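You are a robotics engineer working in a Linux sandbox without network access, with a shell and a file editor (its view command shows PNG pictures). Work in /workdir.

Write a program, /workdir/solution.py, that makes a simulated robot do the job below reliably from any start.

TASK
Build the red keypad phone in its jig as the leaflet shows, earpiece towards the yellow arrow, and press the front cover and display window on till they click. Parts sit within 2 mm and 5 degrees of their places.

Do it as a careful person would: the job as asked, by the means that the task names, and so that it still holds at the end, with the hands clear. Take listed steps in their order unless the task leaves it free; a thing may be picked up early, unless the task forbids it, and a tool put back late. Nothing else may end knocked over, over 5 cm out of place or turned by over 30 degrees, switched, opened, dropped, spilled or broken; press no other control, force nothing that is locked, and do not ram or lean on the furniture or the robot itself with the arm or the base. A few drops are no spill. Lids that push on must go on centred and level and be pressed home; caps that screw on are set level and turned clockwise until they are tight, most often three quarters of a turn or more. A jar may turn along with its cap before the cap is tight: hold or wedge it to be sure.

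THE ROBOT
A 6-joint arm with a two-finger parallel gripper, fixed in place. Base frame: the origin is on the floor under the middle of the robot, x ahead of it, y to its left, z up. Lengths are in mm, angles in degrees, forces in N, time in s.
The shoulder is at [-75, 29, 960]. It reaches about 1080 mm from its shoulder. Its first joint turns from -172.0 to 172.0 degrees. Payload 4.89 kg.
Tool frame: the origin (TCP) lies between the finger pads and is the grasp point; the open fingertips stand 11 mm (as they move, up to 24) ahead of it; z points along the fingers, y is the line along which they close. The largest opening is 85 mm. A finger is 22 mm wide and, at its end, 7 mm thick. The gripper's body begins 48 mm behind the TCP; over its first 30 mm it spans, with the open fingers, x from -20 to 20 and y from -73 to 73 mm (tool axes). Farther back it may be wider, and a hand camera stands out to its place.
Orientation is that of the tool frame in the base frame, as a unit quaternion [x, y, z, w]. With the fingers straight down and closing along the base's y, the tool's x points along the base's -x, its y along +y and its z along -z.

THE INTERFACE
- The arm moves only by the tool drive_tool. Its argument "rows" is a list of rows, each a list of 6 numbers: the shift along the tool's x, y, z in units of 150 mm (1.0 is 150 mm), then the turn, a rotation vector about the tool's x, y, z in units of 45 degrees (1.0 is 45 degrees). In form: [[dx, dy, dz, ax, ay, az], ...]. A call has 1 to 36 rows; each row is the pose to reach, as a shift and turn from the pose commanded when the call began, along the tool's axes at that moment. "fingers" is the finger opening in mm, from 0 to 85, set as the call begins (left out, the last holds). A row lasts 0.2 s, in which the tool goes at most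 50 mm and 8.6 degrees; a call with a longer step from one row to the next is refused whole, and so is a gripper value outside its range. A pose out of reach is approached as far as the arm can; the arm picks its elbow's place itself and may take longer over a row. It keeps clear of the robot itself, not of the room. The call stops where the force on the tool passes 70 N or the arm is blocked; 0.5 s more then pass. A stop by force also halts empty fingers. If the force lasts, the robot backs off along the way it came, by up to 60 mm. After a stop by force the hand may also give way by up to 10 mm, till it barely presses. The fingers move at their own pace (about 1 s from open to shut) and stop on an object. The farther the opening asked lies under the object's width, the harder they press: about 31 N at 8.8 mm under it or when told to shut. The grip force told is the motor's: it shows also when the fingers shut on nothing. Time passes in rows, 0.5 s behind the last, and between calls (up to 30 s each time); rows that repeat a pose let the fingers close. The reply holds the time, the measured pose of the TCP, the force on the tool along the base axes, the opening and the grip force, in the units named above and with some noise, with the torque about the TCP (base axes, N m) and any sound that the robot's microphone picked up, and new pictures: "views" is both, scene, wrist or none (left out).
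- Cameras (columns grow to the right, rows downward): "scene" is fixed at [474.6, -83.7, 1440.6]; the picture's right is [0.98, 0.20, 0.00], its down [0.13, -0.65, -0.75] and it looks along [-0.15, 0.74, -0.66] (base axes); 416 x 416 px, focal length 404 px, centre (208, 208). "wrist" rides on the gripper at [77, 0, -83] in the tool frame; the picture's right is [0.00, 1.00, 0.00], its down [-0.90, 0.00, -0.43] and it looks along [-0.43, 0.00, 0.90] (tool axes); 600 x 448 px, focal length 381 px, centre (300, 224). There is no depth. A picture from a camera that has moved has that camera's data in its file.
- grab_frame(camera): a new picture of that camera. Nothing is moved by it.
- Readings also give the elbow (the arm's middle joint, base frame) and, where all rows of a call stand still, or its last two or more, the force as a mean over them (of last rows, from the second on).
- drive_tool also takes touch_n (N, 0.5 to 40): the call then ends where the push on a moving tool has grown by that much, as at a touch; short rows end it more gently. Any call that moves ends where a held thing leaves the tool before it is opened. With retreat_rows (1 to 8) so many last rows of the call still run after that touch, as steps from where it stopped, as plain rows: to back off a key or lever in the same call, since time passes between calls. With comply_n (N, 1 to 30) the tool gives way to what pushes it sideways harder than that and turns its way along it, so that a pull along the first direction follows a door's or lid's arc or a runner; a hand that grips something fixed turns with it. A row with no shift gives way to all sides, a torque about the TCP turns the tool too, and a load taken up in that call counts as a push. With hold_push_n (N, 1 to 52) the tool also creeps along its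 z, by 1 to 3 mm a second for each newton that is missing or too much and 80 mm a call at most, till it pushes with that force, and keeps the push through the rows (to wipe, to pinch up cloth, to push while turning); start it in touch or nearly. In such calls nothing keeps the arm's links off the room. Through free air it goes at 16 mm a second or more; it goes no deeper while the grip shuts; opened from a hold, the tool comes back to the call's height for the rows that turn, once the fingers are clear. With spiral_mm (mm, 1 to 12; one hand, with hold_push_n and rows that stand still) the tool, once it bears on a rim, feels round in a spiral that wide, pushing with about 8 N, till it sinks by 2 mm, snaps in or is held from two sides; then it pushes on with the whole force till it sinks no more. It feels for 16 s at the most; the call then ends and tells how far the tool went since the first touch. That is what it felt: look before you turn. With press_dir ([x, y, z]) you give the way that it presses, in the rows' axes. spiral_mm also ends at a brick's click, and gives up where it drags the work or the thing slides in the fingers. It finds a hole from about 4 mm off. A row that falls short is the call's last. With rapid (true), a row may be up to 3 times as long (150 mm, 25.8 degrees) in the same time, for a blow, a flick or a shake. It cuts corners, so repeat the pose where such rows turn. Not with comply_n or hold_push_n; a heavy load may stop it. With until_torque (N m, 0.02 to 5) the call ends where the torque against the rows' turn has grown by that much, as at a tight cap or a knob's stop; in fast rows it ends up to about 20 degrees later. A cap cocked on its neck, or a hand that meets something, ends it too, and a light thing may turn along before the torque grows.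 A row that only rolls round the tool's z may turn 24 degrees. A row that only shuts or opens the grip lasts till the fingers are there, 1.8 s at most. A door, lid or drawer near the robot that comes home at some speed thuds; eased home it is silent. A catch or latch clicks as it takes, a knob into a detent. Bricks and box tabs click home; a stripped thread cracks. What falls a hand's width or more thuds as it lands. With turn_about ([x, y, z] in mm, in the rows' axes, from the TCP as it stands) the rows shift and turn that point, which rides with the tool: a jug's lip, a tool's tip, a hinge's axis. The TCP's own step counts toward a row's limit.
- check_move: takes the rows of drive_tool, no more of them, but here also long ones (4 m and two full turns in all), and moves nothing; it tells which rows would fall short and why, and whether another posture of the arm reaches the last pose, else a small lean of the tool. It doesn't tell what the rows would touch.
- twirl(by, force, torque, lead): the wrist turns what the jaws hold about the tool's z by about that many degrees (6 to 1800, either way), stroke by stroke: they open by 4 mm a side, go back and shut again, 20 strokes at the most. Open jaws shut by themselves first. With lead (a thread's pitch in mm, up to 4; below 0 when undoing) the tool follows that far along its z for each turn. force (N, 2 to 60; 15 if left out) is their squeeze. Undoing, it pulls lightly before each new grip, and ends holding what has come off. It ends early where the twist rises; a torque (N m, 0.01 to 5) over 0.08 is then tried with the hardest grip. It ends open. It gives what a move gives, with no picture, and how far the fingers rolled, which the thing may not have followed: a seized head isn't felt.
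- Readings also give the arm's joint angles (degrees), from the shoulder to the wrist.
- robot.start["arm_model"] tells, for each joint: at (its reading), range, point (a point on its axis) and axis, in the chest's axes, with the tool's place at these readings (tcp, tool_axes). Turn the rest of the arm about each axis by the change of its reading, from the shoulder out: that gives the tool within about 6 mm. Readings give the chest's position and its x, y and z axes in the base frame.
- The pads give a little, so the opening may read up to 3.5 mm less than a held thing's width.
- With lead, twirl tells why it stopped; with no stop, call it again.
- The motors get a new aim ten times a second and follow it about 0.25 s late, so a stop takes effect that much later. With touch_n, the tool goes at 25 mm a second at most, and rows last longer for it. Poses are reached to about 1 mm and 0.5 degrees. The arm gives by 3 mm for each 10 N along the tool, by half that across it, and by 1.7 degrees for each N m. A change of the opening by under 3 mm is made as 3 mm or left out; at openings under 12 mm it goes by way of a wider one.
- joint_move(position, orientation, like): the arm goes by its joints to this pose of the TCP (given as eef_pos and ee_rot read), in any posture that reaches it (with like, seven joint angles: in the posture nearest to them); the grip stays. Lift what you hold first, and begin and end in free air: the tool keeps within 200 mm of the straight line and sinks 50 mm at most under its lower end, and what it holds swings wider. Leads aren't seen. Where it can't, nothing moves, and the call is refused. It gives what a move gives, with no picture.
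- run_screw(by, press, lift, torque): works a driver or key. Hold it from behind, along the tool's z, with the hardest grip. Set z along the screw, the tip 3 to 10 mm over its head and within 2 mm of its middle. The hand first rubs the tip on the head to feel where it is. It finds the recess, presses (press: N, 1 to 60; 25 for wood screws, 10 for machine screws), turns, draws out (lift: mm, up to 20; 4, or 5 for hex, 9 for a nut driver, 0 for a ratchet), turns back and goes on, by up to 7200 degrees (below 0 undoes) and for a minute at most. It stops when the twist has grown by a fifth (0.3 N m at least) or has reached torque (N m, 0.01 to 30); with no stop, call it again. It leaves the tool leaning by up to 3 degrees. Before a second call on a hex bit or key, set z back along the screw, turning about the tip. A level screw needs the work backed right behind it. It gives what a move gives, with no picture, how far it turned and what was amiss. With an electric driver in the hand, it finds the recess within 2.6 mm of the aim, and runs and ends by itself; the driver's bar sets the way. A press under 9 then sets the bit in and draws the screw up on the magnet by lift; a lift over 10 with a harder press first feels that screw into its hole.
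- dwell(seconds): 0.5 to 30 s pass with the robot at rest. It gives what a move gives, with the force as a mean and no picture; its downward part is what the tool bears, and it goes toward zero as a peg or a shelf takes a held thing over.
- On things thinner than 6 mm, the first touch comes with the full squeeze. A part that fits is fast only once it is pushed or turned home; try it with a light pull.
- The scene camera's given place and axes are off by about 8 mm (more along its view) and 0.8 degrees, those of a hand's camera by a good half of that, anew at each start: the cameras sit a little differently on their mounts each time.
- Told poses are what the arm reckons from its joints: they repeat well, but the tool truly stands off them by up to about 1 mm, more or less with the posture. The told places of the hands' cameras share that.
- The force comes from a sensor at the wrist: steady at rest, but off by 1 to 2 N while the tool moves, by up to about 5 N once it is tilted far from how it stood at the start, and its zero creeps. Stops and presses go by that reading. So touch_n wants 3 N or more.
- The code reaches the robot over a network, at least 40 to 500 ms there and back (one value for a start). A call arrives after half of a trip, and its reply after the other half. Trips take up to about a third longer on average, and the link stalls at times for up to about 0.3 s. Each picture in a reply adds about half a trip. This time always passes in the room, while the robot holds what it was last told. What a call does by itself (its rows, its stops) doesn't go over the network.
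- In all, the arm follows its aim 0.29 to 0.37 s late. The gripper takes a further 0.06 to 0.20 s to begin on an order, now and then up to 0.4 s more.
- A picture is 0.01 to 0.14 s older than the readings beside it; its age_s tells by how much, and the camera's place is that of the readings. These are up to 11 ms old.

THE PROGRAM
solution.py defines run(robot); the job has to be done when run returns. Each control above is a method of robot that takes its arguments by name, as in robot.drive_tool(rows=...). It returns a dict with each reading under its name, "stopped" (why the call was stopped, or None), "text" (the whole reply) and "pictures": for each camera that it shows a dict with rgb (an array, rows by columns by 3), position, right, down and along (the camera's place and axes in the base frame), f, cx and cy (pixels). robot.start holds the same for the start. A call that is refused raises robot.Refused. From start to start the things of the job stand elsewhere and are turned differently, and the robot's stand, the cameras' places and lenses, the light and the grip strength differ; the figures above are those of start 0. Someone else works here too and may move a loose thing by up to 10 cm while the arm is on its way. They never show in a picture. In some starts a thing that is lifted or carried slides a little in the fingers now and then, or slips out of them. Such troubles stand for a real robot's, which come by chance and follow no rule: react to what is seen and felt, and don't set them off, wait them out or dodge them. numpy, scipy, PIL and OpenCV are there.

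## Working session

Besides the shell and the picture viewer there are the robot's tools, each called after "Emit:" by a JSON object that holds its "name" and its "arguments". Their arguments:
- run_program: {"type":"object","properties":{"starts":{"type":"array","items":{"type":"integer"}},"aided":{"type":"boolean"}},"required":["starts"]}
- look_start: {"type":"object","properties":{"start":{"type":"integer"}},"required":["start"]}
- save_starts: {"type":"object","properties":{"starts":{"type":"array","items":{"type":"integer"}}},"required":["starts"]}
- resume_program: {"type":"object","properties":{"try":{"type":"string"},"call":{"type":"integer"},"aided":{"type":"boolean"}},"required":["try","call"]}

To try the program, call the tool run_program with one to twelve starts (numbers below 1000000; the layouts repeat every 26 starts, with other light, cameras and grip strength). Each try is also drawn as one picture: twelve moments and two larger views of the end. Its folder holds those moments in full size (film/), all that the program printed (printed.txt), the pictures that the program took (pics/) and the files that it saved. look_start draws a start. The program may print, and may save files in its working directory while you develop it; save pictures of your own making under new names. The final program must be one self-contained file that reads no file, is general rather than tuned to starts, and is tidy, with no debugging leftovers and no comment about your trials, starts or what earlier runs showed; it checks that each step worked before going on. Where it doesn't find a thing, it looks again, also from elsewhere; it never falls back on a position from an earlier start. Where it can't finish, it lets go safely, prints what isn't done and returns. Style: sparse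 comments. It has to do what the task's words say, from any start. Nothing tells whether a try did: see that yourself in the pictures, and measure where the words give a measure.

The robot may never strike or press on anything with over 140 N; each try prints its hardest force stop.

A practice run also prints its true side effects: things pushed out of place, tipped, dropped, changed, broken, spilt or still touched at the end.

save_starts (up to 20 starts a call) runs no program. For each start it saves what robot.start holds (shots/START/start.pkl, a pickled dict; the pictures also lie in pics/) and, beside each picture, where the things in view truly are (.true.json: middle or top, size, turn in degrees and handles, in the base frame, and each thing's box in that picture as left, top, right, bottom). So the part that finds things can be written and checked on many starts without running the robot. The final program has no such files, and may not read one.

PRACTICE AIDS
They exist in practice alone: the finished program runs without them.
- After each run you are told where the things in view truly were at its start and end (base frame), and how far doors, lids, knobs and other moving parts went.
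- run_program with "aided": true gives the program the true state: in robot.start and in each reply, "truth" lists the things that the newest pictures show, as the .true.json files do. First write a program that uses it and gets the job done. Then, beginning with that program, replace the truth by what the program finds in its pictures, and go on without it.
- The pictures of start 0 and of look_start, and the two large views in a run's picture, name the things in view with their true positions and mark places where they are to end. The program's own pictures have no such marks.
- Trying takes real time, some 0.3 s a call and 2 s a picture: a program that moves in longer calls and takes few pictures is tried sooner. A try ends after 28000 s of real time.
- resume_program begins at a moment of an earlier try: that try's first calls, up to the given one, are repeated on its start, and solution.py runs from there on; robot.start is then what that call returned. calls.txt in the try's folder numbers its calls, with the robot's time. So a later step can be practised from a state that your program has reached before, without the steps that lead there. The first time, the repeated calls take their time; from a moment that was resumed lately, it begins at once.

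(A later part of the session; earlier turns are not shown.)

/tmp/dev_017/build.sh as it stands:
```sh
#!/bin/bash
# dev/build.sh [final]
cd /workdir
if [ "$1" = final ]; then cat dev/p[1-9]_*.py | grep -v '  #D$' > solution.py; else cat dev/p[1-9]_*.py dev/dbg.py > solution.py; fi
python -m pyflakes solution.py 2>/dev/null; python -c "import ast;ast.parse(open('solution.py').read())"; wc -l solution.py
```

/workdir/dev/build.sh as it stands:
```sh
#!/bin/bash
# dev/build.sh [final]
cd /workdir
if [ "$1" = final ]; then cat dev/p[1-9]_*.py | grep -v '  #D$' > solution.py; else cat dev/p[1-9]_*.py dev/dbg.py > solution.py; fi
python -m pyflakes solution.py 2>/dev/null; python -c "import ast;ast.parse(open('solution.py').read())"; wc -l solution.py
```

```bash
cd /workdir; for r in 047_start36 048_start38 050_start52 051_start41; do echo "## $r"; grep -v "base\|reg\|held\|hits\|traces\|resync\|before\|at False" runs/$r/log.txt | cut -c1-125; done
```

```text
## 047_start36
c1 p0 == display
c5 p2   inspect [ 490.01  589.73  744.66 | -13.50 -0.13  -44.21] q0.53 [69.66 13.56 -7.32] None [0.53]
c5 p2   grasp [  0.     0.39 -24.53] yaw 180.00 40.00 0 False 3 1.80 -0.23
c5 p2   drag [ 0. 15. -0.] [ 490.66  590.41  772.73 |  0.00 -0.00  -45.04]
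c8 p2   dragged [10.54 10.39 -2.53] [-1.1, -0.7, 2.7]
c13 p4   inspect [ 491.31  590.96  744.53 | -12.81  0.08  -45.12] q0.48 [69.71 15.34 -7.44] None [0.48]
c13 p4   grasp [ -0.     0.35 -24.44] yaw 0.00 40.00 0 False 3 2.00 1.10
c13 p4   drag [ -0. -15.  -0.] [ 491.94  591.58  772.61 |  0.00 -0.00  -45.04]
c16 p4   dragged [-10.24 -10.38   2.19] [0.7, 0.5, 4.4]
c22 p6   inspect [ 482.63  580.94  745.29 |  0.12 16.76  -45.03] q0.58 [70.66  2.12 -6.69] None [0.58]
c22 p6   grasp [  0.    0.  -22.9] yaw 0.00 40.00 0 False 11 3.60 3.77
c24 p7   spot [ -50. -190.  -12.   -0.    0.   45.] 0.02
c30 p9   gripped 40.00 20.10 [ 0.13 -0.26  0.32 -0.09 -0.03 -0.02] s0.59 c0.77 v0.92
c39 p11   inspect [ 261.40  531.23  739.78 |  0.16 -0.11   -0.05] q0.54 [ -50.48 -189.54  -12.25] None [0.54]
c39 p11   grasp [  0.    -0.79 -23.53] yaw -90.00 38 2 True 11 3.40 4.91
c45 p13   gripped 38.10 19.30 [-0.41 -0.22 -0.36 -0.08  0.02  0.17] s0.71 c0.86 v0.92
c51 p15   down [-0.2, 0.0, 0.6]
c58 p18   inspect [ 448.83  645.31  761.78 | -0.09  0.16  -45.63] q0.50 [ 1.24 23.68  9.81] None [0.5]
c58 p18   CHECK [ 0.28  0.01  0.1  -0.04  0.16 -0.41]
c60 p18   FEEL -0.76
done
## 048_start38
c1 p0 == shaker motor
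c14 p6   inspect [ 485.37  739.29  742.28 | 11.99 12.04   95.02] q0.43 [60.17 15.76 -9.51] None [0.43]
c14 p6   grasp [ 11.99   0.21 -27.61] yaw -0.00 16.00 -36 False 3 0.20 -11.28
c14 p6   drag [10.61 10.61 -0.  ] [ 486.42  740.48  771.62 |  0.00 -0.00 -135.20]
c17 p6   dragged [15.28  0.02 -2.82] [-1.1, 0.7, 5.2]
c23 p8   inspect [ 495.64  743.60  739.56 |  0.77  2.88   97.92] q0.36 [ 64.34  26.09 -12.26] None [0.36]
c23 p8   grasp [  0.    -1.77 -29.45] yaw 90.00 9.00 12 False 3 1.20 -4.68
c23 p8   drag [ 0. 15. -0.] [ 495.67  743.79  769.26 |  0.00 -0.00  -45.20]
c26 p8   dragged [10.43 10.41 -0.46] [-0.7, -0.6, 2.5]
c31 p10   inspect [ 506.46  754.03  739.73 |  0.62  0.34   97.84] q0.42 [ 64.58  41.11 -12.13] None [0.42]
c31 p10   grasp [  0.01  -0.2  -29.04] yaw -90.00 9.00 -16 False 3 1.80 -0.81
c33 p11   spot [   0. -140.  -12.    0.    0.    0.] 0.01
c37 p12   at True high 2.53
shaker motor: something is in the way of the fingers
c37 p12   TROUBLE [ 506.30  754.20  771.30 | -0.40 15.65 -171.95]
c43 p14   inspect [ 506.52  754.42  739.39 |  1.23  0.16   98.14] q0.43 [ 64.34  41.43 -12.47] None [0.43]
c43 p14   grasp [  0.     1.35 -29.35] yaw 90.00 9.00 20 False 3 1.60 -2.95
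c43 p14   drag [ 0. 15. -0.] [ 506.60  754.33  769.19 |  0.00 -0.00  -45.20]
c46 p14   dragged [10.3  10.07 -0.19] [-1.7, -0.7, 6.2]
c51 p16   inspect [ 516.73  763.60  739.74 |  0.89  0.56   98.12] q0.41 [ 65.02  55.15 -12.15] None [0.41]
c51 p16   grasp [  0.02   1.38 -29.36] yaw 90.00 9.00 20 False 3 1.60 -2.17
c53 p17   spot [   0. -140.  -12.    0.    0.    0.] 0.01
c58 p18   at True high 1.69
shaker motor: something is in the way of the fingers
c58 p18   TROUBLE [ 515.80  764.40  770.80 |  0.45 -19.12    7.64]
c64 p20   inspect [ 516.82  763.96  738.95 |  0.92  1.07   98.16] q0.42 [ 64.83  55.46 -12.94] None [0.42]
c64 p20   grasp [  0.     2.92 -29.7 ] yaw 90.00 9.00 24 False 3 1.20 -5.79
c64 p20   drag [ 0. 15. -0.] [ 516.91  763.81  769.02 |  0.00 -0.00   74.80]
c68 p20   dragged [10.29 10.59 -0.12] [-0.7, -1.6, 6.7]
c74 p22   inspect [ 527.26  774.20  739.74 |  1.00 -0.19   98.04] q0.40 [ 64.92  70.09 -12.19] None [0.4]
c74 p22   grasp [ -0.     2.92 -29.38] yaw 90.00 9.00 24 False 3 1.40 -3.48
c76 p23   spot [   0. -140.  -12.    0.    0.    0.] 0.01
c87 p25   gripped 8.80 20.80 [-0.14  0.16 -1.04  0.07  0.07  0.03] s0.59 c0.07 v0.59
c96 p27   inspect [ 332.94  672.54  739.38 |  1.31  0.82  134.60] q0.45 [   0.11 -139.42  -12.03] None [0.45]
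c96 p27   grasp [ -2.5    0.   -26.32] yaw 180.00 16 0 True 11 3.40 4.86
c104 p29   gripped 16.00 19.50 [ 0.15  0.09 -0.28  0.   -0.28  0.05] s0.62 c0.15 v0.75
c110 p31   down [0.1, 0.4, 1.1]
c117 p34   inspect [ 461.53  780.67  753.71 |  1.47  1.40  134.78] q0.58 [14.01 28.04  1.88] None [0.58]
c117 p34   CHECK [ 0.01 -0.43 -0.12 -1.56 -1.4  -0.03]
c119 p34   FEEL -0.51
done
## 050_start52
c1 p0 == battery
c5 p2   inspect [ 450.97  650.49  755.81 | -3.93  0.11  -45.39] q0.59 [ -0.63 -20.58   3.45] None [0.59]
c5 p2   grasp [ -0.    17.36 -26.53] yaw -90.00 36.00 -4 False 11 2.20 1.55
c7 p3   spot [   0. -140.  -12.    0.    0.    0.] 0.01
c14 p4   missed 29.60 0.50
battery: the fingers missed it
c14 p4   TROUBLE [ 440.40  639.80  786.00 | -0.19  0.17 -135.33]
c21 p6   inspect [ 452.65  650.28  755.70 | -3.82  0.02  -44.31] q0.57 [  0.7  -19.54   3.35] None [0.57]
c21 p6   grasp [ -0.    17.36 -26.6 ] yaw -90.00 36.00 -4 False 11 2.20 0.71
c21 p6   drag [15. -0. -0.] [ 452.90  650.54  785.27 |  0.00 -0.00  -45.19]
c24 p6   dragged [ 10.3  -10.14  -0.07] [-1.0, 1.3, 4.0]
c29 p8   inspect [ 453.15  650.47  755.66 | -3.99 -0.03  -45.23] q0.57 [  0.92 -19.05   3.31] None [0.57]
c29 p8   grasp [  0.    17.37 -26.55] yaw -90.00 36.00 -4 False 11 2.20 0.78
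c29 p8   drag [-15.   0.   0.] [ 453.42  650.74  785.23 |  0.00 -0.00  -45.19]
c32 p8   dragged [-9.82  9.66 -0.03] [0.7, 0.2, 1.4]
c37 p10   inspect [ 452.40  651.90  755.76 | -3.60  0.30  -45.30] q0.57 [ -0.63 -18.58   3.4 ] None [0.57]
c37 p10   grasp [ -0.01   0.09 -23.89] yaw 0.00 52 0 True 6 2.00 1.69
c44 p11   missed 46.40 0.50
battery: the fingers missed it
c44 p11   TROUBLE [ 453.70  653.00  782.20 |  3.79  0.16  -45.33]
c50 p13   inspect [ 448.75  647.91  755.84 | -4.12  0.17  -45.74] q0.60 [ -0.37 -23.98   3.48] None [0.6]
c50 p13   grasp [  0.    0.  -22.5] yaw 0.00 52 0 True 3 3.40 4.03
c58 p15   gripped 52.00 16.80 [ 0.04  0.11 -0.44  0.14  0.01 -0.1 ] s0.79 c0.57 v0.87
c66 p18   down [0.7, 0.3, 2.2]
c73 p21   inspect [ 456.43  655.02  754.17 | -0.11 -0.34  -45.23] q0.59 [  0.   -13.52   1.81] None [0.59]
c73 p21   CHECK [ 0.16  0.23 -0.07 -0.06 -0.35 -0.27]
c75 p21   FEEL -0.32
done
## 051_start41
c1 p0 == shaker motor
c13 p6   inspect [ 427.44  615.01  751.26 |  4.13  0.16   45.59] q0.05 [ 58.38 -12.32  -1.21] None [0.05]
c25 p12   inspect [ 438.24  627.76  746.75 | -27.87  6.39   39.19] q0.36 [56.95  4.32 -5.72] 90 [0.09 0.27 0.36 0.3  0.33]
c25 p12   grasp [ -0.26   8.22 -28.25] yaw 90.00 15.80 0 False 11 4.80 3.35
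c27 p13   spot [ -25. -140.  -12.   -0.   -0.   80.] 0.01
c32 p14   at True high 1.51
c34 p15   gripped 16.00 20.30 [ 0.97 -0.01  1.27 -0.02 -0.11  0.06] s0.58 c0.70 v0.58
c43 p17   inspect [ 278.53  583.63  739.74 | -0.26 -0.13   34.53] q0.48 [ -24.25 -140.1   -12.76] 90 [0.06 0.3  0.48 0.24 0.1
c43 p17   grasp [ -0.    12.4  -24.14] yaw 90.00 15.80 52 True 11 5.00 4.70
c50 p19   gripped 16.00 20.30 [-0.93  0.    1.43  0.01  0.21 -0.01] s0.58 c0.85 v0.50
c59 p21   inspect [ 276.11  588.50  741.00 |  0.35 -0.12  110.79] q0.52 [ -29.41 -138.39  -11.51] None [0.52]
c59 p21   grasp [ -2.5    0.   -26.32] yaw 180.00 16 0 True 11 3.40 4.86
c65 p23   gripped 16.00 20.30 [-0.02  0.01  0.31 -0.   -0.08  0.01] s0.60 c0.58 v0.75
c73 p26   down [0.4, 0.1, 0.8]
c80 p29   inspect [ 425.62  675.28  754.54 | -0.36 -0.40  -45.59] q0.57 [14.33 28.85  2.01] None [0.57]
c80 p29   CHECK [ 0.4   0.26  0.01 -0.35 -0.41 -0.17]
c82 p29   FEEL -0.61
done
```

```bash
cd /workdir; dev/build.sh final; wc -l solution.py; awk 'length>120' solution.py; grep -n "log(\|dump(\|#D\|open(" solution.py; python -m pyflakes solution.py 2>&1 | head; sed -n 1,345p solution.py
```

```text
1579 solution.py
1579 solution.py
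460:        log = np.log(np.maximum(colour, 0) + 10.0)
464:    amiss = np.log((light.clip(*BRIGHTNESS.get(tint, (45, 175))) + 25) / (light.clip(0) + 25))
1038:        off = np.log((view.smooth_colours(points).clip(0) + 10) / (table + 10))
python3.13: No module named pyflakes
"""Builds the keypad phone in its jig, guided by the wrist camera."""
from collections import namedtuple
from itertools import product

import cv2
import numpy as np
from scipy.optimize import least_squares
from scipy.spatial.transform import Rotation

# ---------------------------------------------------------------- geometry


def frame(x=0.0, y=0.0, z=0.0, yaw=0.0):
    return rigid((x, y, z), (0, 0, yaw))


def rigid(shift=(0, 0, 0), turn=(0, 0, 0)):
    pose = np.eye(4)
    pose[:3, :3] = Rotation.from_rotvec(turn, degrees=True).as_matrix()
    pose[:3, 3] = shift
    return pose


def inverse(pose):
    out = np.eye(4)
    out[:3, :3] = pose[:3, :3].T
    out[:3, 3] = -pose[:3, :3].T @ pose[:3, 3]
    return out


def place(pose, points):
    return np.asarray(points, float) @ pose[:3, :3].T + pose[:3, 3]


def shifted(pose, shift):
    return rigid(shift) @ pose


def twist(pose):
    """Shift (mm) and rotation vector (degrees) of a pose."""
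    return np.r_[pose[:3, 3], Rotation.from_matrix(pose[:3, :3]).as_rotvec(degrees=True)]


def adjoint(pose):
    """Carries a small twist from a pose's own axes to its parent's."""
    axes = pose[:3, :3]
    return np.block([[axes, np.radians(np.cross(pose[:3, 3], axes.T).T)], [np.zeros((3, 3)), axes]])


def yaw_of(pose):
    return np.degrees(np.arctan2(pose[1, 0], pose[0, 0]))


def tilt_of(pose):
    return np.degrees(np.arccos(np.clip(pose[2, 2], -1, 1)))


def wrap(angle):
    return (angle + 180.0) % 360.0 - 180.0


def norm(vector):
    return float(np.linalg.norm(vector))


def rect(width, length, x=0.0, y=0.0, radius=0.0):
    points = []
    for k, (sx, sy) in enumerate(((1, 1), (-1, 1), (-1, -1), (1, -1))):
        for a in np.radians(90 * k + np.linspace(0, 90, 6 if radius else 1)):
            points.append((x + sx * (width / 2 - radius) + radius * np.cos(a),
                           y + sy * (length / 2 - radius) + radius * np.sin(a)))
    return np.array(points)


def disc(radius, x=0.0, y=0.0, sides=24):
    a = np.linspace(0, 2 * np.pi, sides, endpoint=False)
    return np.c_[x + radius * np.cos(a), y + radius * np.sin(a)]


# ------------------------------------------------------------------ models

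COLOURS = dict(red=(170, 50, 48), green=(48, 120, 66), orange=(205, 105, 36), blue=(48, 88, 165),
               yellow=(215, 165, 45), white=(215, 213, 212), silver=(165, 162, 158), dark=(48, 48, 50),
               glass=(50, 53, 58), gold=(200, 163, 72))
BRIGHTNESS = dict(white=(150, 255), silver=(115, 255), dark=(0, 75), glass=(0, 135), gold=(40, 255))


class Model:
    """A thing as edges, convex blocks and coloured patches; origin mid-bottom, y to the earpiece."""

    def __init__(self, name, size, period=360, roll=None):
        self.name, self.size, self.period, self.roll = name, np.array(size, float), period, roll
        self.ends, self.steps, self.upper, self.rims, self.blocks, self.patches = [], [], [], [], [], []

    def piece(self, start, end, step=(0, 0, 0), upper=True, rim=False):
        """step is the change of colour from the right of the edge to its left, where it is known."""
        cuts = np.linspace(start, end, int(np.ceil(norm(np.subtract(end, start)) / (2.5 + self.size.max() / 40))) + 1)
        for ends in zip(cuts, cuts[1:]):
            self.ends.append(ends)
            self.steps.append(np.array(step) / max(norm(step), 1e-9))
            self.upper.append(upper)
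            self.rims.append(rim)

    def edge(self, outline, z, step=(0, 0, 0), upper=True, closed=True, rim=False):
        corners = np.c_[outline, np.full(len(outline), z)]
        for start, end in list(zip(corners, np.roll(corners, -1, 0)))[:None if closed else -1]:
            self.piece(start, end, step, upper, rim)

    def wall(self, outline, low, high, step):
        """A side coloured like its top: it shows its foot where it faces the camera, else its rim."""
        self.edge(outline, low, step, upper=False)
        self.edge(outline, high, step, rim=True)

    def block(self, outline, low, high):
        side = np.roll(outline, -1, 0) - outline
        out = np.c_[side[:, 1], -side[:, 0]] / np.linalg.norm(side, axis=1, keepdims=True)
        normals = np.r_[np.c_[out, np.zeros(len(out))], [[0, 0, 1], [0, 0, -1]]]
        self.blocks.append((normals, np.r_[(out * outline).sum(1), high, -low]))

    def patch(self, outline, z, colour, on=None):
        self.patches.append((outline, z, colour))
        if on:
            self.edge(outline, z, np.subtract(COLOURS[colour], COLOURS[on]))

    def body(self, outline, low, high, colour, bevel=0.0):
        self.block(outline, low + bevel, high - bevel)
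        self.patch(outline, high, colour)
        self.edge(outline, high - bevel)
        self.edge(outline, low + bevel, upper=False)

    def fence(self, width, length, x, y, low, high, thick):
        for s in (-1, 1):
            self.block(rect(thick, length, x + s * (width - thick) / 2, y), low, high)
            self.block(rect(width, thick, x, y + s * (length - thick) / 2), low, high)

    def finish(self):
        self.ends, self.steps, self.upper, self.rims = map(np.array, (self.ends, self.steps, self.upper, self.rims))
        scale = 4
        half = np.ceil(self.size[:2] / 2 + 2)
        index = np.full((2 * scale * half[::-1]).astype(int), 255, np.uint8)
        for k, (outline, _, colour) in enumerate(self.patches):
            cv2.fillPoly(index, [np.round((outline + half) * scale).astype(np.int32)], k if colour else 255)
        spots, self.tints = [], []
        for tint in COLOURS:
            mask = np.isin(index, [k for k, p in enumerate(self.patches) if p[2] == tint])
            rows, cols = np.nonzero(cv2.erode(mask.astype(np.uint8), np.ones((3, 3))))
            count = min(len(rows), int(np.clip(len(rows) ** 0.5 / 5, 4, 30)))
            for i in np.random.default_rng(0).choice(len(rows), count, replace=False):
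                spots.append((cols[i] / scale - half[0], rows[i] / scale - half[1],
                              self.patches[index[rows[i], cols[i]]][1]))
                self.tints.append(tint)
        self.spots = np.array(spots)
        return self


ARROW = np.array([(-11, 72.5), (11, 72.5), (0, 82.5)])


def jig_model():
    m = Model('jig', (99, 169, 4))
    m.block(rect(99, 169), -12, -0.55)
    m.patch(rect(99, 169, radius=6), 0, 'white')
    m.edge(rect(99.3, 169.3, radius=6), -0.55)
    darker = np.subtract(COLOURS['dark'], COLOURS['white'])
    for sx in (-1, 1):
        m.block(rect(22, 24, sx * 60.5), -12, -9)
        m.block(disc(5, sx * 61.5, 0, 8), -9, -6)
        for sy in (-1, 1):
            for w, l, x, y in ((8, 30, 31.5, 56.5), (15.3, 8, 19.85, 67.5)):
                m.block(rect(w - 0.4, l - 0.4, sx * x, sy * y), 0, 2.5)
                m.patch(rect(w, l, sx * x, sy * y), 2, 'dark')
            m.block(rect(5.6, 29.8, sx * 32.6, sy * 56.5), 0, 4.7)
            m.block(rect(17.6, 5.6, sx * 21, sy * 68.6), 0, 4.7)
            for z, line in ((0, ((35.4, 71.3), (12.2, 71.3), (12.2, 63.6), (27.6, 63.6), (27.6, 41.6),
                                 (35.4, 41.6), (35.4, 71.3))),
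                            (4.7, ((29.8, 41.6), (35.4, 41.6), (35.4, 71.4), (12.2, 71.4), (12.2, 65.8)))):
                m.edge((np.array(line) * (sx, sy))[::sx * sy], z, darker, closed=False, rim=z > 0)
    m.patch(ARROW, 1.5, 'yellow')
    return m.finish()


def shell_model():
    m = Model('back shell', (54, 126, 8))
    m.patch(rect(54, 126, radius=9), 4, 'red')
    m.edge(rect(53.9, 125.9, radius=9), 7.7)
    m.edge(rect(53.7, 125.8, radius=9), 0.25, upper=False)
    m.edge(rect(49.7, 121.7, radius=6.85), 7.9, (-1, -0.3, -0.3))
    m.block(rect(53.6, 125.7, radius=9), 0, 2)
    m.fence(53.6, 125.7, 0, 0, 0, 7.7, 1.95)
    for w, l, x, y in ((36, 52, 0, -14), (26, 11, 5, -51), (9, 16, 14, 29)):
        m.fence(w + 3.7, l + 3.7, x, y, 2, 4.7, 1.5)
        m.edge(rect(w + 3.7, l + 3.7, x, y), 4.7)
    m.edge(disc(11.85, -9, 29), 4.7)
    m.block(disc(11.85, -9, 29, 12), 2, 4.4)
    for r, x, y in ((2, 18, 50), (2, 22.2, -34), (3, -17, 52), (3, -17, -52)):
        m.block(disc(r, x, y, 8), 2, 8)
        m.edge(disc(r, x, y, 10), 8, (1, 0.3, 0.3))
    for y in (-52, 52):
        m.block(disc(1.4, -17, y, 6), 8, 13)
    return m.finish()


def battery_model():
    m = Model('battery', (36, 52, 5.4))
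    m.body(rect(36, 51.7, 0, -0.15), 0, 5.4, 'white', 0.1)
    m.patch(rect(34.8, 4.7, 0, 23.3), 5.4, 'dark')
    m.edge(np.array([(-17, 20.6), (3, 20.6)]), 5.4, (-1, -1, -1), closed=False)
    for x in (5, 9, 13):
        m.patch(rect(2.4, 4, x, 23.4), 5.4, None)
        m.patch(rect(1.5, 2.8, x, 23.4), 5.4, 'gold')
    return m.finish()


def aerial_model():
    m = Model('aerial block', (26, 11, 5.4), 180)
    m.body(rect(25.8, 11), 0, 5.5, 'orange', 0.3)
    for x in range(-10, 11, 4):
        m.patch(rect(1.7, 8, x), 5.55, None)
        m.edge(rect(1.7, 8, x), 5.55)
    return m.finish()


def speaker_model():
    m = Model('loudspeaker', (20, 20, 5.4), 0)
    m.block(disc(10), 0, 5.4)
    m.edge(disc(10), 0, upper=False)
    m.patch(disc(9.3), 5.5, 'silver', 'dark')
    m.patch(disc(7.6), 5.5, 'dark', 'silver')
    return m.finish()


def motor_model():
    m = Model('shaker motor', (9, 16, 5.4), 180)
    m.body(rect(8.9, 15.8), 0, 5.5, 'blue', 0.3)
    m.patch(rect(4.8, 10), 5.55, 'silver', 'blue')
    return m.finish()


def board_model():
    m = Model('circuit board', (48, 119, 4))
    m.body(rect(48, 119, radius=6), 0, 1.5, 'green')
    m.patch(rect(45.7, 47.7, 0, -23.5), 2.5, 'white')
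    for w, l, x, y, tint in ((42, 44, 0, -23.5, 'white'), (38, 40, 0, 23.5, 'silver'), (15.6, 8, 2.1, 52.4, 'dark')):
        m.fence(w + 3.7, l + 3.7, x, y, 1.5, 4, 1.5)
        m.wall(rect(w + 3.7, l + 3.7, x, y), 1.5, 4, np.subtract(COLOURS[tint], COLOURS['green']))
    m.patch(rect(19.3, 11.7, 2.1, 52.4), 4, None)
    for row in range(5):
        for x in (-13, 0, 13):
            m.edge(disc(3.05, x, -39.4 + 8.05 * row, 8), 1.6, (-1, -1, -1))
    return m.finish()


def display_model():
    m = Model('display', (38, 40, 4))
    m.body(rect(37.8, 39.9), 0, 4, 'silver', 0.05)
    m.patch(rect(34.9, 33.2, 0, 2.05), 4.15, 'glass', 'silver')
    m.patch(rect(23.9, 3.9, 0, -17.55), 4.15, 'orange', 'silver')
    return m.finish()


def earpiece_model():
    m = Model('earpiece', (16, 8, 4), 180)
    m.body(rect(15.5, 7.8), 0, 4, 'silver', 0.15)
    m.patch(rect(11.9, 3.95), 4.25, 'dark', 'silver')
    return m.finish()


def keys_model():
    m = Model('key mat', (42, 44, 7.6))
    m.block(rect(41.4, 43.6), 0, 1.8)
    m.edge(rect(41.7, 43.8), 1.8)
    m.edge(rect(41.4, 43.8), 0, upper=False)
    m.block(rect(38.4, 40.4), 1.8, 7.2)
    m.edge(np.array([(-19.2, 13), (-19.2, -20.3), (19.2, -20.3), (19.2, 13)]), 1.8, (-1, -1, -1), False, False)
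    for row in range(5):
        for x, top in ((-13.2, 'green'), (0, None), (13.2, 'red')):
            key = rect(12, 7.15, x, -16.7 + 8.35 * row)
            m.patch(key, 7.2, top if row == 4 else 'dark')
            if row == 4:
                m.edge(key[:2], 7.2, closed=False)
            else:
                m.patch(rect(5, 7, *key.mean(0)), 7.2, None)
            for side in np.flatnonzero((row < 4, x >= 0, row > 0, x <= 0)):
                m.edge(np.roll(key, -side, 0)[:2], 7.2, (1, 1, 1), closed=False)
    return m.finish()


def cover_model():
    m = Model('front cover', (54, 126, 8.7))
    m.patch(rect(54, 126, radius=9), 8.7, 'red')
    m.edge(rect(54.1, 126.1, radius=9), 8.5)
    m.edge(rect(53.6, 125.8, radius=9), 0.2, upper=False)
    m.fence(53.6, 125.8, 0, 0, 0.2, 8.5, 2)
    for w, l, x, y in ((54, 21.2, 0, 52.4), (54, 7.5, 0, 1.4), (54, 18.4, 0, -53.8),
                       (6.9, 126, 23.55, 0), (6.9, 126, -23.55, 0)):
        m.block(rect(w, l, x, y), 7.1, 8.5)
    for opening in (rect(34.4, 36.6, 0, 23.5), rect(40.2, 42.2, 0, -23.5)):
        m.patch(opening, 8.7, None)
        m.edge(opening, 8.55)
        m.edge(opening, 7.1, upper=False)
    m.patch(rect(14, 2, 0, 52.4), 8.7, None)
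    m.edge(rect(14, 2, 0, 52.4), 8.7, (-1, 0, 0))
    m.patch(rect(32, 8, 0, -53), 8.7, None)
    return m.finish()


def window_model():
    m = Model('display window', (40, 42, 3), 180)
    m.fence(40, 42, 0, 0, 1.6, 3, 3.5)
    m.patch(rect(40, 42, radius=1.5), 3, 'dark')
    m.patch(rect(33, 35), 3, None)
    m.edge(rect(40, 42, radius=1.5), 3)
    m.edge(rect(40, 42, radius=1.5), 1.6, upper=False)
    m.edge(rect(33, 34.9), 3.1)
    return m.finish()


def plain_model(part, colour, length, width, height, roll):
    """A small part without its markings, rolled about x."""
    outline = rect(length - 0.2, width - 0.2) if part.period else disc(length / 2)
    m = Model(part.name, (length, width, height), 360 if roll % 90 else 180 if roll else part.period, roll)
    m.body(outline, 0, height, colour)
    for corner in outline if part.period else ():
        m.piece((*corner, 0), (*corner, height))
    m.finish()
    pose = rigid(turn=(roll, 0, 0)) @ frame(z=-height / 2)
    m.size = 2 * place(pose, m.ends).max((0, 1))
    pose[2, 3] += m.size[2] / 2
    m.ends, m.spots = place(pose, m.ends), place(pose, m.spots * (0.8, 0.6, 0.5))
    m.upper = m.ends[:, :, 2].mean(1) > 0.6 * m.size[2]
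    normals, limits = m.blocks[0]
    normals, limits = normals @ pose[:3, :3].T, limits - normals @ inverse(pose)[:3, 3]
    m.blocks, up = [(normals, limits)], normals[:, 2] > 0.01
    m.spots[:, 2] += ((limits[up] - m.spots @ normals[up].T) / normals[up, 2]).min(1)
    return m


def overturned_models(part, colour):
    """The shapes that a small part shows on its back, on its side, on an edge and on its end."""
    length, width, height = part.size[:2].max(), part.size[:2].min(), part.size[2]
    shapes = [plain_model(part, colour, length, width, height, roll) for roll in (0, 90, 45)]
    return shapes + [plain_model(part, colour, width, height, length, 0)] if part.period else shapes


def finger_reach(opening):
```

```bash
cd /workdir; sed -n 400,680p solution.py
```

```text
        values = np.zeros_like(self.heights)
        values[self.cells(marks)] = 1 / len(marks)
        return self.under(points, 1.5, values)


# ------------------------------------------------------------------ vision

CAMERA_ON_TOOL = rigid((76.9, 0, -83.1), (0, -25.47, 0)) @ frame(yaw=90)
Fit = namedtuple('Fit', 'pose support colour seen stiffness')
FREE = (30, 30, 30, 30, 30, 30)


class View:
    """A picture with its camera's pose; told is that pose before the mount's correction."""

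    def __init__(self, picture, mount=np.eye(4), opening=None):
        axes = np.c_[picture['right'], picture['down'], picture['along']]
        self.told = rigid(picture['position'], Rotation.from_matrix(axes).as_rotvec(degrees=True))
        self.camera = self.told @ mount
        self.tool = self.told @ inverse(CAMERA_ON_TOOL)
        self.fingers = [] if opening is None else [finger_model(opening)]
        self.rgb = picture['rgb'].astype(np.float32)
        self.f, self.centre = picture['f'], np.array([picture['cx'], picture['cy']]) - 0.5

    def project(self, points):
        local = place(inverse(self.camera), points)
        return self.f * local[..., :2] / np.maximum(local[..., 2:], 1.0) + self.centre

    def ground(self, pixels, z):
        rays = np.c_[(np.asarray(pixels) - self.centre) / self.f, np.ones(len(pixels))] @ self.camera[:3, :3].T
        return self.camera[:3, 3] + rays * (z - self.camera[2, 3]) / np.minimum(rays[:, 2:], -0.2)

    def sample(self, pixels, image=None, how=cv2.INTER_CUBIC):
        grid = pixels.reshape(-1, pixels.shape[-2], 2).astype(np.float32)
        out = cv2.remap(self.rgb if image is None else image, grid, None, how, borderMode=cv2.BORDER_REPLICATE)
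        return out.reshape(*pixels.shape[:-1], -1)

    def smooth_colours(self, points):
        return self.sample(self.project(points), cv2.GaussianBlur(self.rgb, (0, 0), 1.5))

    def inside(self, pixels, margin=3):
        return ((pixels > margin) & (pixels < np.array(self.rgb.shape[1::-1]) - 1 - margin)).all(-1)

    def visible(self, points, things):
        free = self.inside(self.project(points))
        for model, pose in things + [(fingers, self.tool) for fingers in self.fingers]:
            start = place(inverse(pose), points)
            ray = place(inverse(pose), self.camera[:3, 3]) - start
            for normals, limits in model.blocks:
                rate = ray @ normals.T
                rate[np.abs(rate) < 1e-9] = 1e-9
                cross = (limits - 0.04 - start @ normals.T) / rate
                enter = np.where(rate < 0, cross, 0).max(1).clip(0)
                free &= enter >= np.where(rate > 0, cross, 1).min(1)
        return free


def likeness(rgb, tint):
    """How well colours match a named one, from 0 to 1."""
    def hue(colour):
        log = np.log(np.maximum(colour, 0) + 10.0)
        return log[..., 0] - log[..., 1], log[..., 2] - log[..., 1]
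    (a, b), (a0, b0) = hue(rgb), hue(np.array(COLOURS[tint], np.float32))
    light = rgb.mean(-1)
    amiss = np.log((light.clip(*BRIGHTNESS.get(tint, (45, 175))) + 25) / (light.clip(0) + 25))
    return np.exp(-0.5 * (((a - a0) ** 2 + (b - b0) ** 2) / (0.15 + 0.22 * np.hypot(a0, b0)) ** 2 + (amiss / 0.2) ** 2))


def edge_field(rgb, blur):
    """Edge strength from 0 to 1 as a vector at twice the angle of the edge's normal."""
    image = cv2.GaussianBlur(np.sqrt(np.maximum(rgb, 0) + 8.0), (0, 0), blur)
    gx, gy = cv2.Sobel(image, -1, 1, 0, scale=0.125), cv2.Sobel(image, -1, 0, 1, scale=0.125)
    field = np.dstack([(gx * gx - gy * gy).sum(2), 2 * (gx * gy).sum(2)])
    return field / (np.linalg.norm(field, axis=2, keepdims=True) + (0.22 / blur) ** 2)


def search(model, view, z, count=3, around=None, radius=np.inf):
    """Best level poses of a model that lies with its bottom at height z, as (score, pose)."""
    top = z + model.ends[model.upper, 0, 2].mean()
    height = view.camera[2, 3] - top
    step = max(model.size.max() / 80, 0.5, 0.8 * height / view.f)
    rows, cols = view.rgb.shape[:2]
    corners = view.ground([(0, 0), (cols, 0), (0, rows), (cols, rows)], top)[:, :2]
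    reach = norm(model.size[:2]) / 2
    middle = view.ground([view.centre], top)[0, :2] if around is None else np.asarray(around)[:2]
    radius = min(radius, 0.85 * height)
    low, high = np.maximum(corners.min(0), middle - radius), np.minimum(corners.max(0), middle + radius)
    if (high - low < 2 * step).any():
        return []
    pad = int(reach / step) + 2
    xs, ys = (np.arange(-pad, int((b - a) / step) + pad) * step + a for a, b in zip(low, high))
    ground = np.dstack([*np.meshgrid(xs, ys), np.full((len(ys), len(xs)), top)])
    pixels = view.project(ground)
    source = cv2.GaussianBlur(view.rgb, (0, 0), max(0.3, 0.4 * step * view.f / height))
    flat = view.sample(pixels, source, cv2.INTER_LINEAR)
    coarse = ground[::4, ::4]
    seen = view.visible(coarse.reshape(-1, 3), []).reshape(coarse.shape[:2]).astype(np.uint8)
    seen = cv2.erode(np.kron(seen, np.ones((4, 4), np.uint8))[:len(ys), :len(xs)], np.ones((5, 5))) > 0
    field = edge_field(flat, 0.8)
    edges = [np.where(seen, cv2.dilate(field @ np.float32([np.cos(a), np.sin(a)]), np.ones((2, 2))), np.float32(0.3))
             for a in np.arange(12) * np.pi / 6]
    tints = {t: np.where(seen, likeness(flat, t), 0.3).astype(np.float32) for t in set(model.tints)}
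    ends = model.ends[model.upper][:, :, :2]
    length = np.linalg.norm(ends[:, 1] - ends[:, 0], axis=1)
    ends = ends[np.searchsorted(np.cumsum(length), (np.arange(70) + 0.5) / 70 * length.sum())]
    bearing = np.degrees(np.arctan2(*(ends[:, 1] - ends[:, 0]).T[::-1])) + 90
    turns = np.arange(0, model.period or 1, np.degrees(1.8 * step / reach))
    shape = (len(ys) - 2 * pad, len(xs) - 2 * pad)
    best, best_turn = np.zeros(shape, np.float32), np.zeros(shape, np.float32)

    def mean_at(maps, points, turn):
        total = np.zeros(shape, np.float32)
        for image, (i, j) in zip(maps, np.round(points @ frame(yaw=turn)[:2, :2].T / step).astype(int) + pad):
            total += image[j:j + shape[0], i:i + shape[1]]
        return total / len(points)

    for turn in turns:
        score = mean_at([edges[k] for k in np.round((bearing + turn) / 15).astype(int) % 12], ends.mean(1), turn)
        score *= mean_at([tints[t] for t in model.tints], model.spots[:, :2], turn)
        best_turn[score > best] = turn
        best = np.maximum(best, score)
    found = []
    for _ in range(count):
        j, i = np.unravel_index(best.argmax(), shape)
        found.append((float(best[j, i]), frame(xs[i + pad], ys[j + pad], z, best_turn[j, i])))
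        cv2.circle(best, (int(i), int(j)), int(model.size[:2].min() / 2 / step), 0, -1)
    return found


def seek(model, view, heights, **where):
    found = [hit for z in heights for hit in search(model, view, z, 1, **where)]
    return max(found, key=lambda hit: hit[0], default=(0.0, None))


def distinct(hits, apart):
    """The poses of the hits, best first, without those close to a better one."""
    poses = []
    for _, pose in sorted(hits, key=lambda hit: -hit[0]):
        if all(norm(pose[:2, 3] - other[:2, 3]) > apart for other in poses):
            poses.append(pose)
    return poses


def change_map(before, after, z):
    """How much each pixel differs from an earlier view from nearly the same pose, over a table at height z."""
    rows, cols = after.rgb.shape[:2]
    points = after.ground(np.dstack(np.meshgrid(np.arange(cols), np.arange(rows))).reshape(-1, 2), z)
    gaps = [np.sqrt(after.rgb + 8) - np.sqrt(old.clip(0) + 8)
            for old in (before.rgb, before.sample(before.project(points).reshape(rows, cols, 2)))]
    gaps = [np.linalg.norm(cv2.GaussianBlur(gap - np.median(gap, (0, 1)), (0, 0), 1.2), axis=2) for gap in gaps]
    return cv2.GaussianBlur(np.minimum(*gaps), (0, 0), 1.5)


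def clear_edges(model, pose, view, others):
    """Which edge pieces a view shows, and a weight that is low where another edge runs close by."""
    ends = place(pose, model.ends)
    things = [(model, pose)] + others
    faces = (np.cross(ends[:, 1] - ends[:, 0], pose[:3, 2]) * (view.camera[:3, 3] - ends[:, 0])).sum(1) > 0
    shown = np.flatnonzero(~(faces & model.rims) & view.visible(ends[:, 0] * 0.85 + ends[:, 1] * 0.15, things)
                           & view.visible(ends[:, 0] * 0.15 + ends[:, 1] * 0.85, things))
    pixels = view.project(ends[shown])
    run = pixels[:, 1] - pixels[:, 0]
    length = np.linalg.norm(run, axis=1) + 1e-9
    run /= length[:, None]
    gap = pixels.mean(1)[None] - pixels.mean(1)[:, None]
    along = np.abs((gap * run[:, None]).sum(2))
    across = np.abs(gap[..., 0] * run[:, None, 1] - gap[..., 1] * run[:, None, 0])
    close = (np.abs(run @ run.T) > 0.95) & (along < 0.55 * length[:, None]) & (across > 0.4) & (across < 2.5)
    return shown, np.minimum(length, 10) / 10 * np.where(close.any(1), 0.25, 1.0)


def measure(model, pose, view, shown, reach):
    """Per edge piece: how a twist of the pose moves it in the picture, and offsets and merits of edges nearby."""
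    ends = place(pose, model.ends[shown])
    pixels = view.project(ends)
    run = pixels[:, 1] - pixels[:, 0]
    normal = np.c_[run[:, 1], -run[:, 0]] / (np.linalg.norm(run, axis=1, keepdims=True) + 1e-9)
    offsets = np.arange(-reach - 1.5, reach + 1.6, 0.5)
    along = pixels[:, :1] + np.linspace(0.12, 0.88, 5)[:, None] * run[:, None]
    profile = view.sample(along[:, :, None] + offsets[:, None] * normal[:, None, None]).mean(1)
    slope = (profile[:, 3:-1] - profile[:, 1:-3]) * 0.5 + (profile[:, 4:] - profile[:, :-4]) * 0.25
    steps = model.steps[shown]
    contrast = np.where(steps.any(1)[:, None], (slope * steps[:, None]).sum(2), np.linalg.norm(slope, axis=2))
    left, mid, right = contrast[:, :-2], contrast[:, 1:-1], contrast[:, 2:]
    offsets = offsets[3:-3] + (0.25 * (right - left) / np.maximum(2 * mid - left - right, 1e-6)).clip(-0.3, 0.3)
    mid = np.where((mid > left) & (mid >= right) & (mid > 2.5), mid, 0)
    merit = mid / (mid + 6 + 0.15 * mid.max(1, keepdims=True))
    strongest = np.argsort(-merit, axis=1)[:, :2 + int(reach) // 2]
    points = ends.mean(1)
    local = place(inverse(view.camera), points)
    gradient = np.c_[normal, -(normal * local[:, :2]).sum(1) / local[:, 2]] * view.f / local[:, 2:]
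    gradient = gradient @ view.camera[:3, :3].T
    rows = np.c_[gradient @ pose[:3, :3], np.radians(np.cross(points - pose[:3, 3], gradient)) @ pose[:3, :3]]
    return rows, np.take_along_axis(offsets, strongest, 1), np.take_along_axis(merit, strongest, 1)


def settle(rows, offsets, merits, prior, pull, starts):
    """From each starting twist, matches pieces to edges and solves, in turn; gives the best twist and its support."""
    steps = starts
    outer = (rows[:, :, None] * rows[:, None]).reshape(-1, 36)
    for scale in (2.0, 1.5, 1.1, 0.8, 0.7, 0.7)[0 if len(starts) > 1 else 2:]:
        gaps = (offsets[None] - (steps @ rows.T)[..., None]).astype(np.float32)
        closeness = merits.astype(np.float32) * np.exp(-0.5 * (gaps / scale) ** 2)
        pick = closeness.argmax(2)[..., None]
        weight = np.take_along_axis(closeness, pick, 2)[..., 0] / 0.5 ** 2
        gap = np.take_along_axis(gaps, pick, 2)[..., 0]
        stiffness = (weight @ outer).reshape(-1, 6, 6) + np.diag(prior)
        steps = steps + np.linalg.solve(stiffness, ((weight * gap) @ rows + prior * (pull - steps))[..., None])[..., 0]
    best = np.argmax(weight.sum(1) * 0.7 ** 2 - 0.5 * (prior * (steps - pull) ** 2).sum(1))
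    return steps[best], weight[best] * 0.5 ** 2, stiffness[best]


def fit(model, pose, views, slack, others=(), reach=2.0, anchor=None):
    """Lays a model's edges on those in the views, up to reach (mm) away; slack ties it to the anchor pose."""
    anchor = pose if anchor is None else anchor
    slack = np.array(slack, float)
    scale = max(view.f / norm(view.camera[:3, 3] - pose[:3, 3]) for view in views)
    arm = np.radians(norm(model.size[:2]) / 2)
    spread = np.minimum(2 * slack, reach * np.array([1, 1, 1, 0.4 / arm, 0.4 / arm, 0.6 / arm]))
    random = np.random.default_rng(0)
    for share, tries in ((1, 250), (0.35, 30), (0, 1), (0, 1)):
        shown = [(view, *clear_edges(model, pose, view, list(others))) for view in views]
        shown = [entry for entry in shown if len(entry[1]) > 3]
        if not shown:
            return Fit(pose, 0.0, 0.0, 0.0, np.eye(6))
        pixels = round(2.5 + 1.2 * share * reach * scale)
        rows, offsets, merits = map(
            np.concatenate, zip(*[measure(model, pose, view, pieces, pixels) for view, pieces, _ in shown]))
        weight = np.concatenate([entry[2] for entry in shown])
        starts = random.uniform(-1, 1, (tries, 6)) * spread * share
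        starts[0] = 0
        step, agreement, stiffness = settle(rows, offsets, merits * weight[:, None], slack ** -2,
                                            twist(inverse(pose) @ anchor), starts)
        pose = pose @ rigid(step[:3], step[3:])
    seen = sum(model.upper[entry[1]].sum() for entry in shown) / model.upper.sum() / len(views)
    return Fit(pose, agreement.sum() / weight.sum(), colour_match(model, pose, views, others), seen, stiffness)


def colour_match(model, pose, views, others=()):
    """How well the model's colours show, from 0 to 1; the worst of them counts most."""
    spots, tints, scores = place(pose, model.spots), np.array(model.tints), {}
    for view in views:
        shown = view.visible(spots, list(others))
        colours = view.sample(view.project(spots)[None])[0]
        for tint in set(tints[shown]):
            scores.setdefault(tint, []).extend(likeness(colours[shown & (tints == tint)], tint))
    if not scores:
        return 0.0
    mean = np.concatenate(list(scores.values())).mean()
    return float(np.sqrt(mean * min((sum(each) + mean) / (len(each) + 1) for each in scores.values())))


def calibrate(sightings, height):
    """The wrist camera's offset from its told place and the pose of a level model at a known height."""
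    first = sightings[0][1].pose
    measured = []
    for view, seen in sightings:
        to_camera = inverse(view.camera) @ seen.pose
        wobble = adjoint(inverse(to_camera))
        spread = np.linalg.inv(seen.stiffness) + wobble @ np.diag((0.12 ** 2,) * 3 + (0.02 ** 2,) * 3) @ wobble.T
        measured.append((view.told, to_camera, np.linalg.cholesky(np.linalg.inv(spread)).T))

    def unpack(x):
        return rigid(x[:3], x[3:6]), frame(*first[:3, 3], yaw_of(first)) @ rigid(x[6:9], x[9:])

    def residuals(x):
        offset, where = unpack(x)
        return np.concatenate([scale @ twist(inverse(told @ offset @ to_camera) @ where)
                               for told, to_camera, scale in measured]
                              + [x[:3] / 6, x[3:6], x[9:11] / 0.1, [(where[2, 3] - height) / 0.1]])

    solution = least_squares(residuals, np.zeros(12), loss='soft_l1', f_scale=2.0)
    return *unpack(solution.x), float(np.sqrt(np.mean(solution.fun ** 2)))


# ------------------------------------------------------------------ motion

FINGERS_DOWN = rigid(turn=(180, 0, 0))
ARM_SPAN, WRIST_ASIDE, WRIST_AHEAD, WRIST_TO_TCP, WRIST_RANGE = 809.0, 133.5, 100.0, 242.0, 168.0
```

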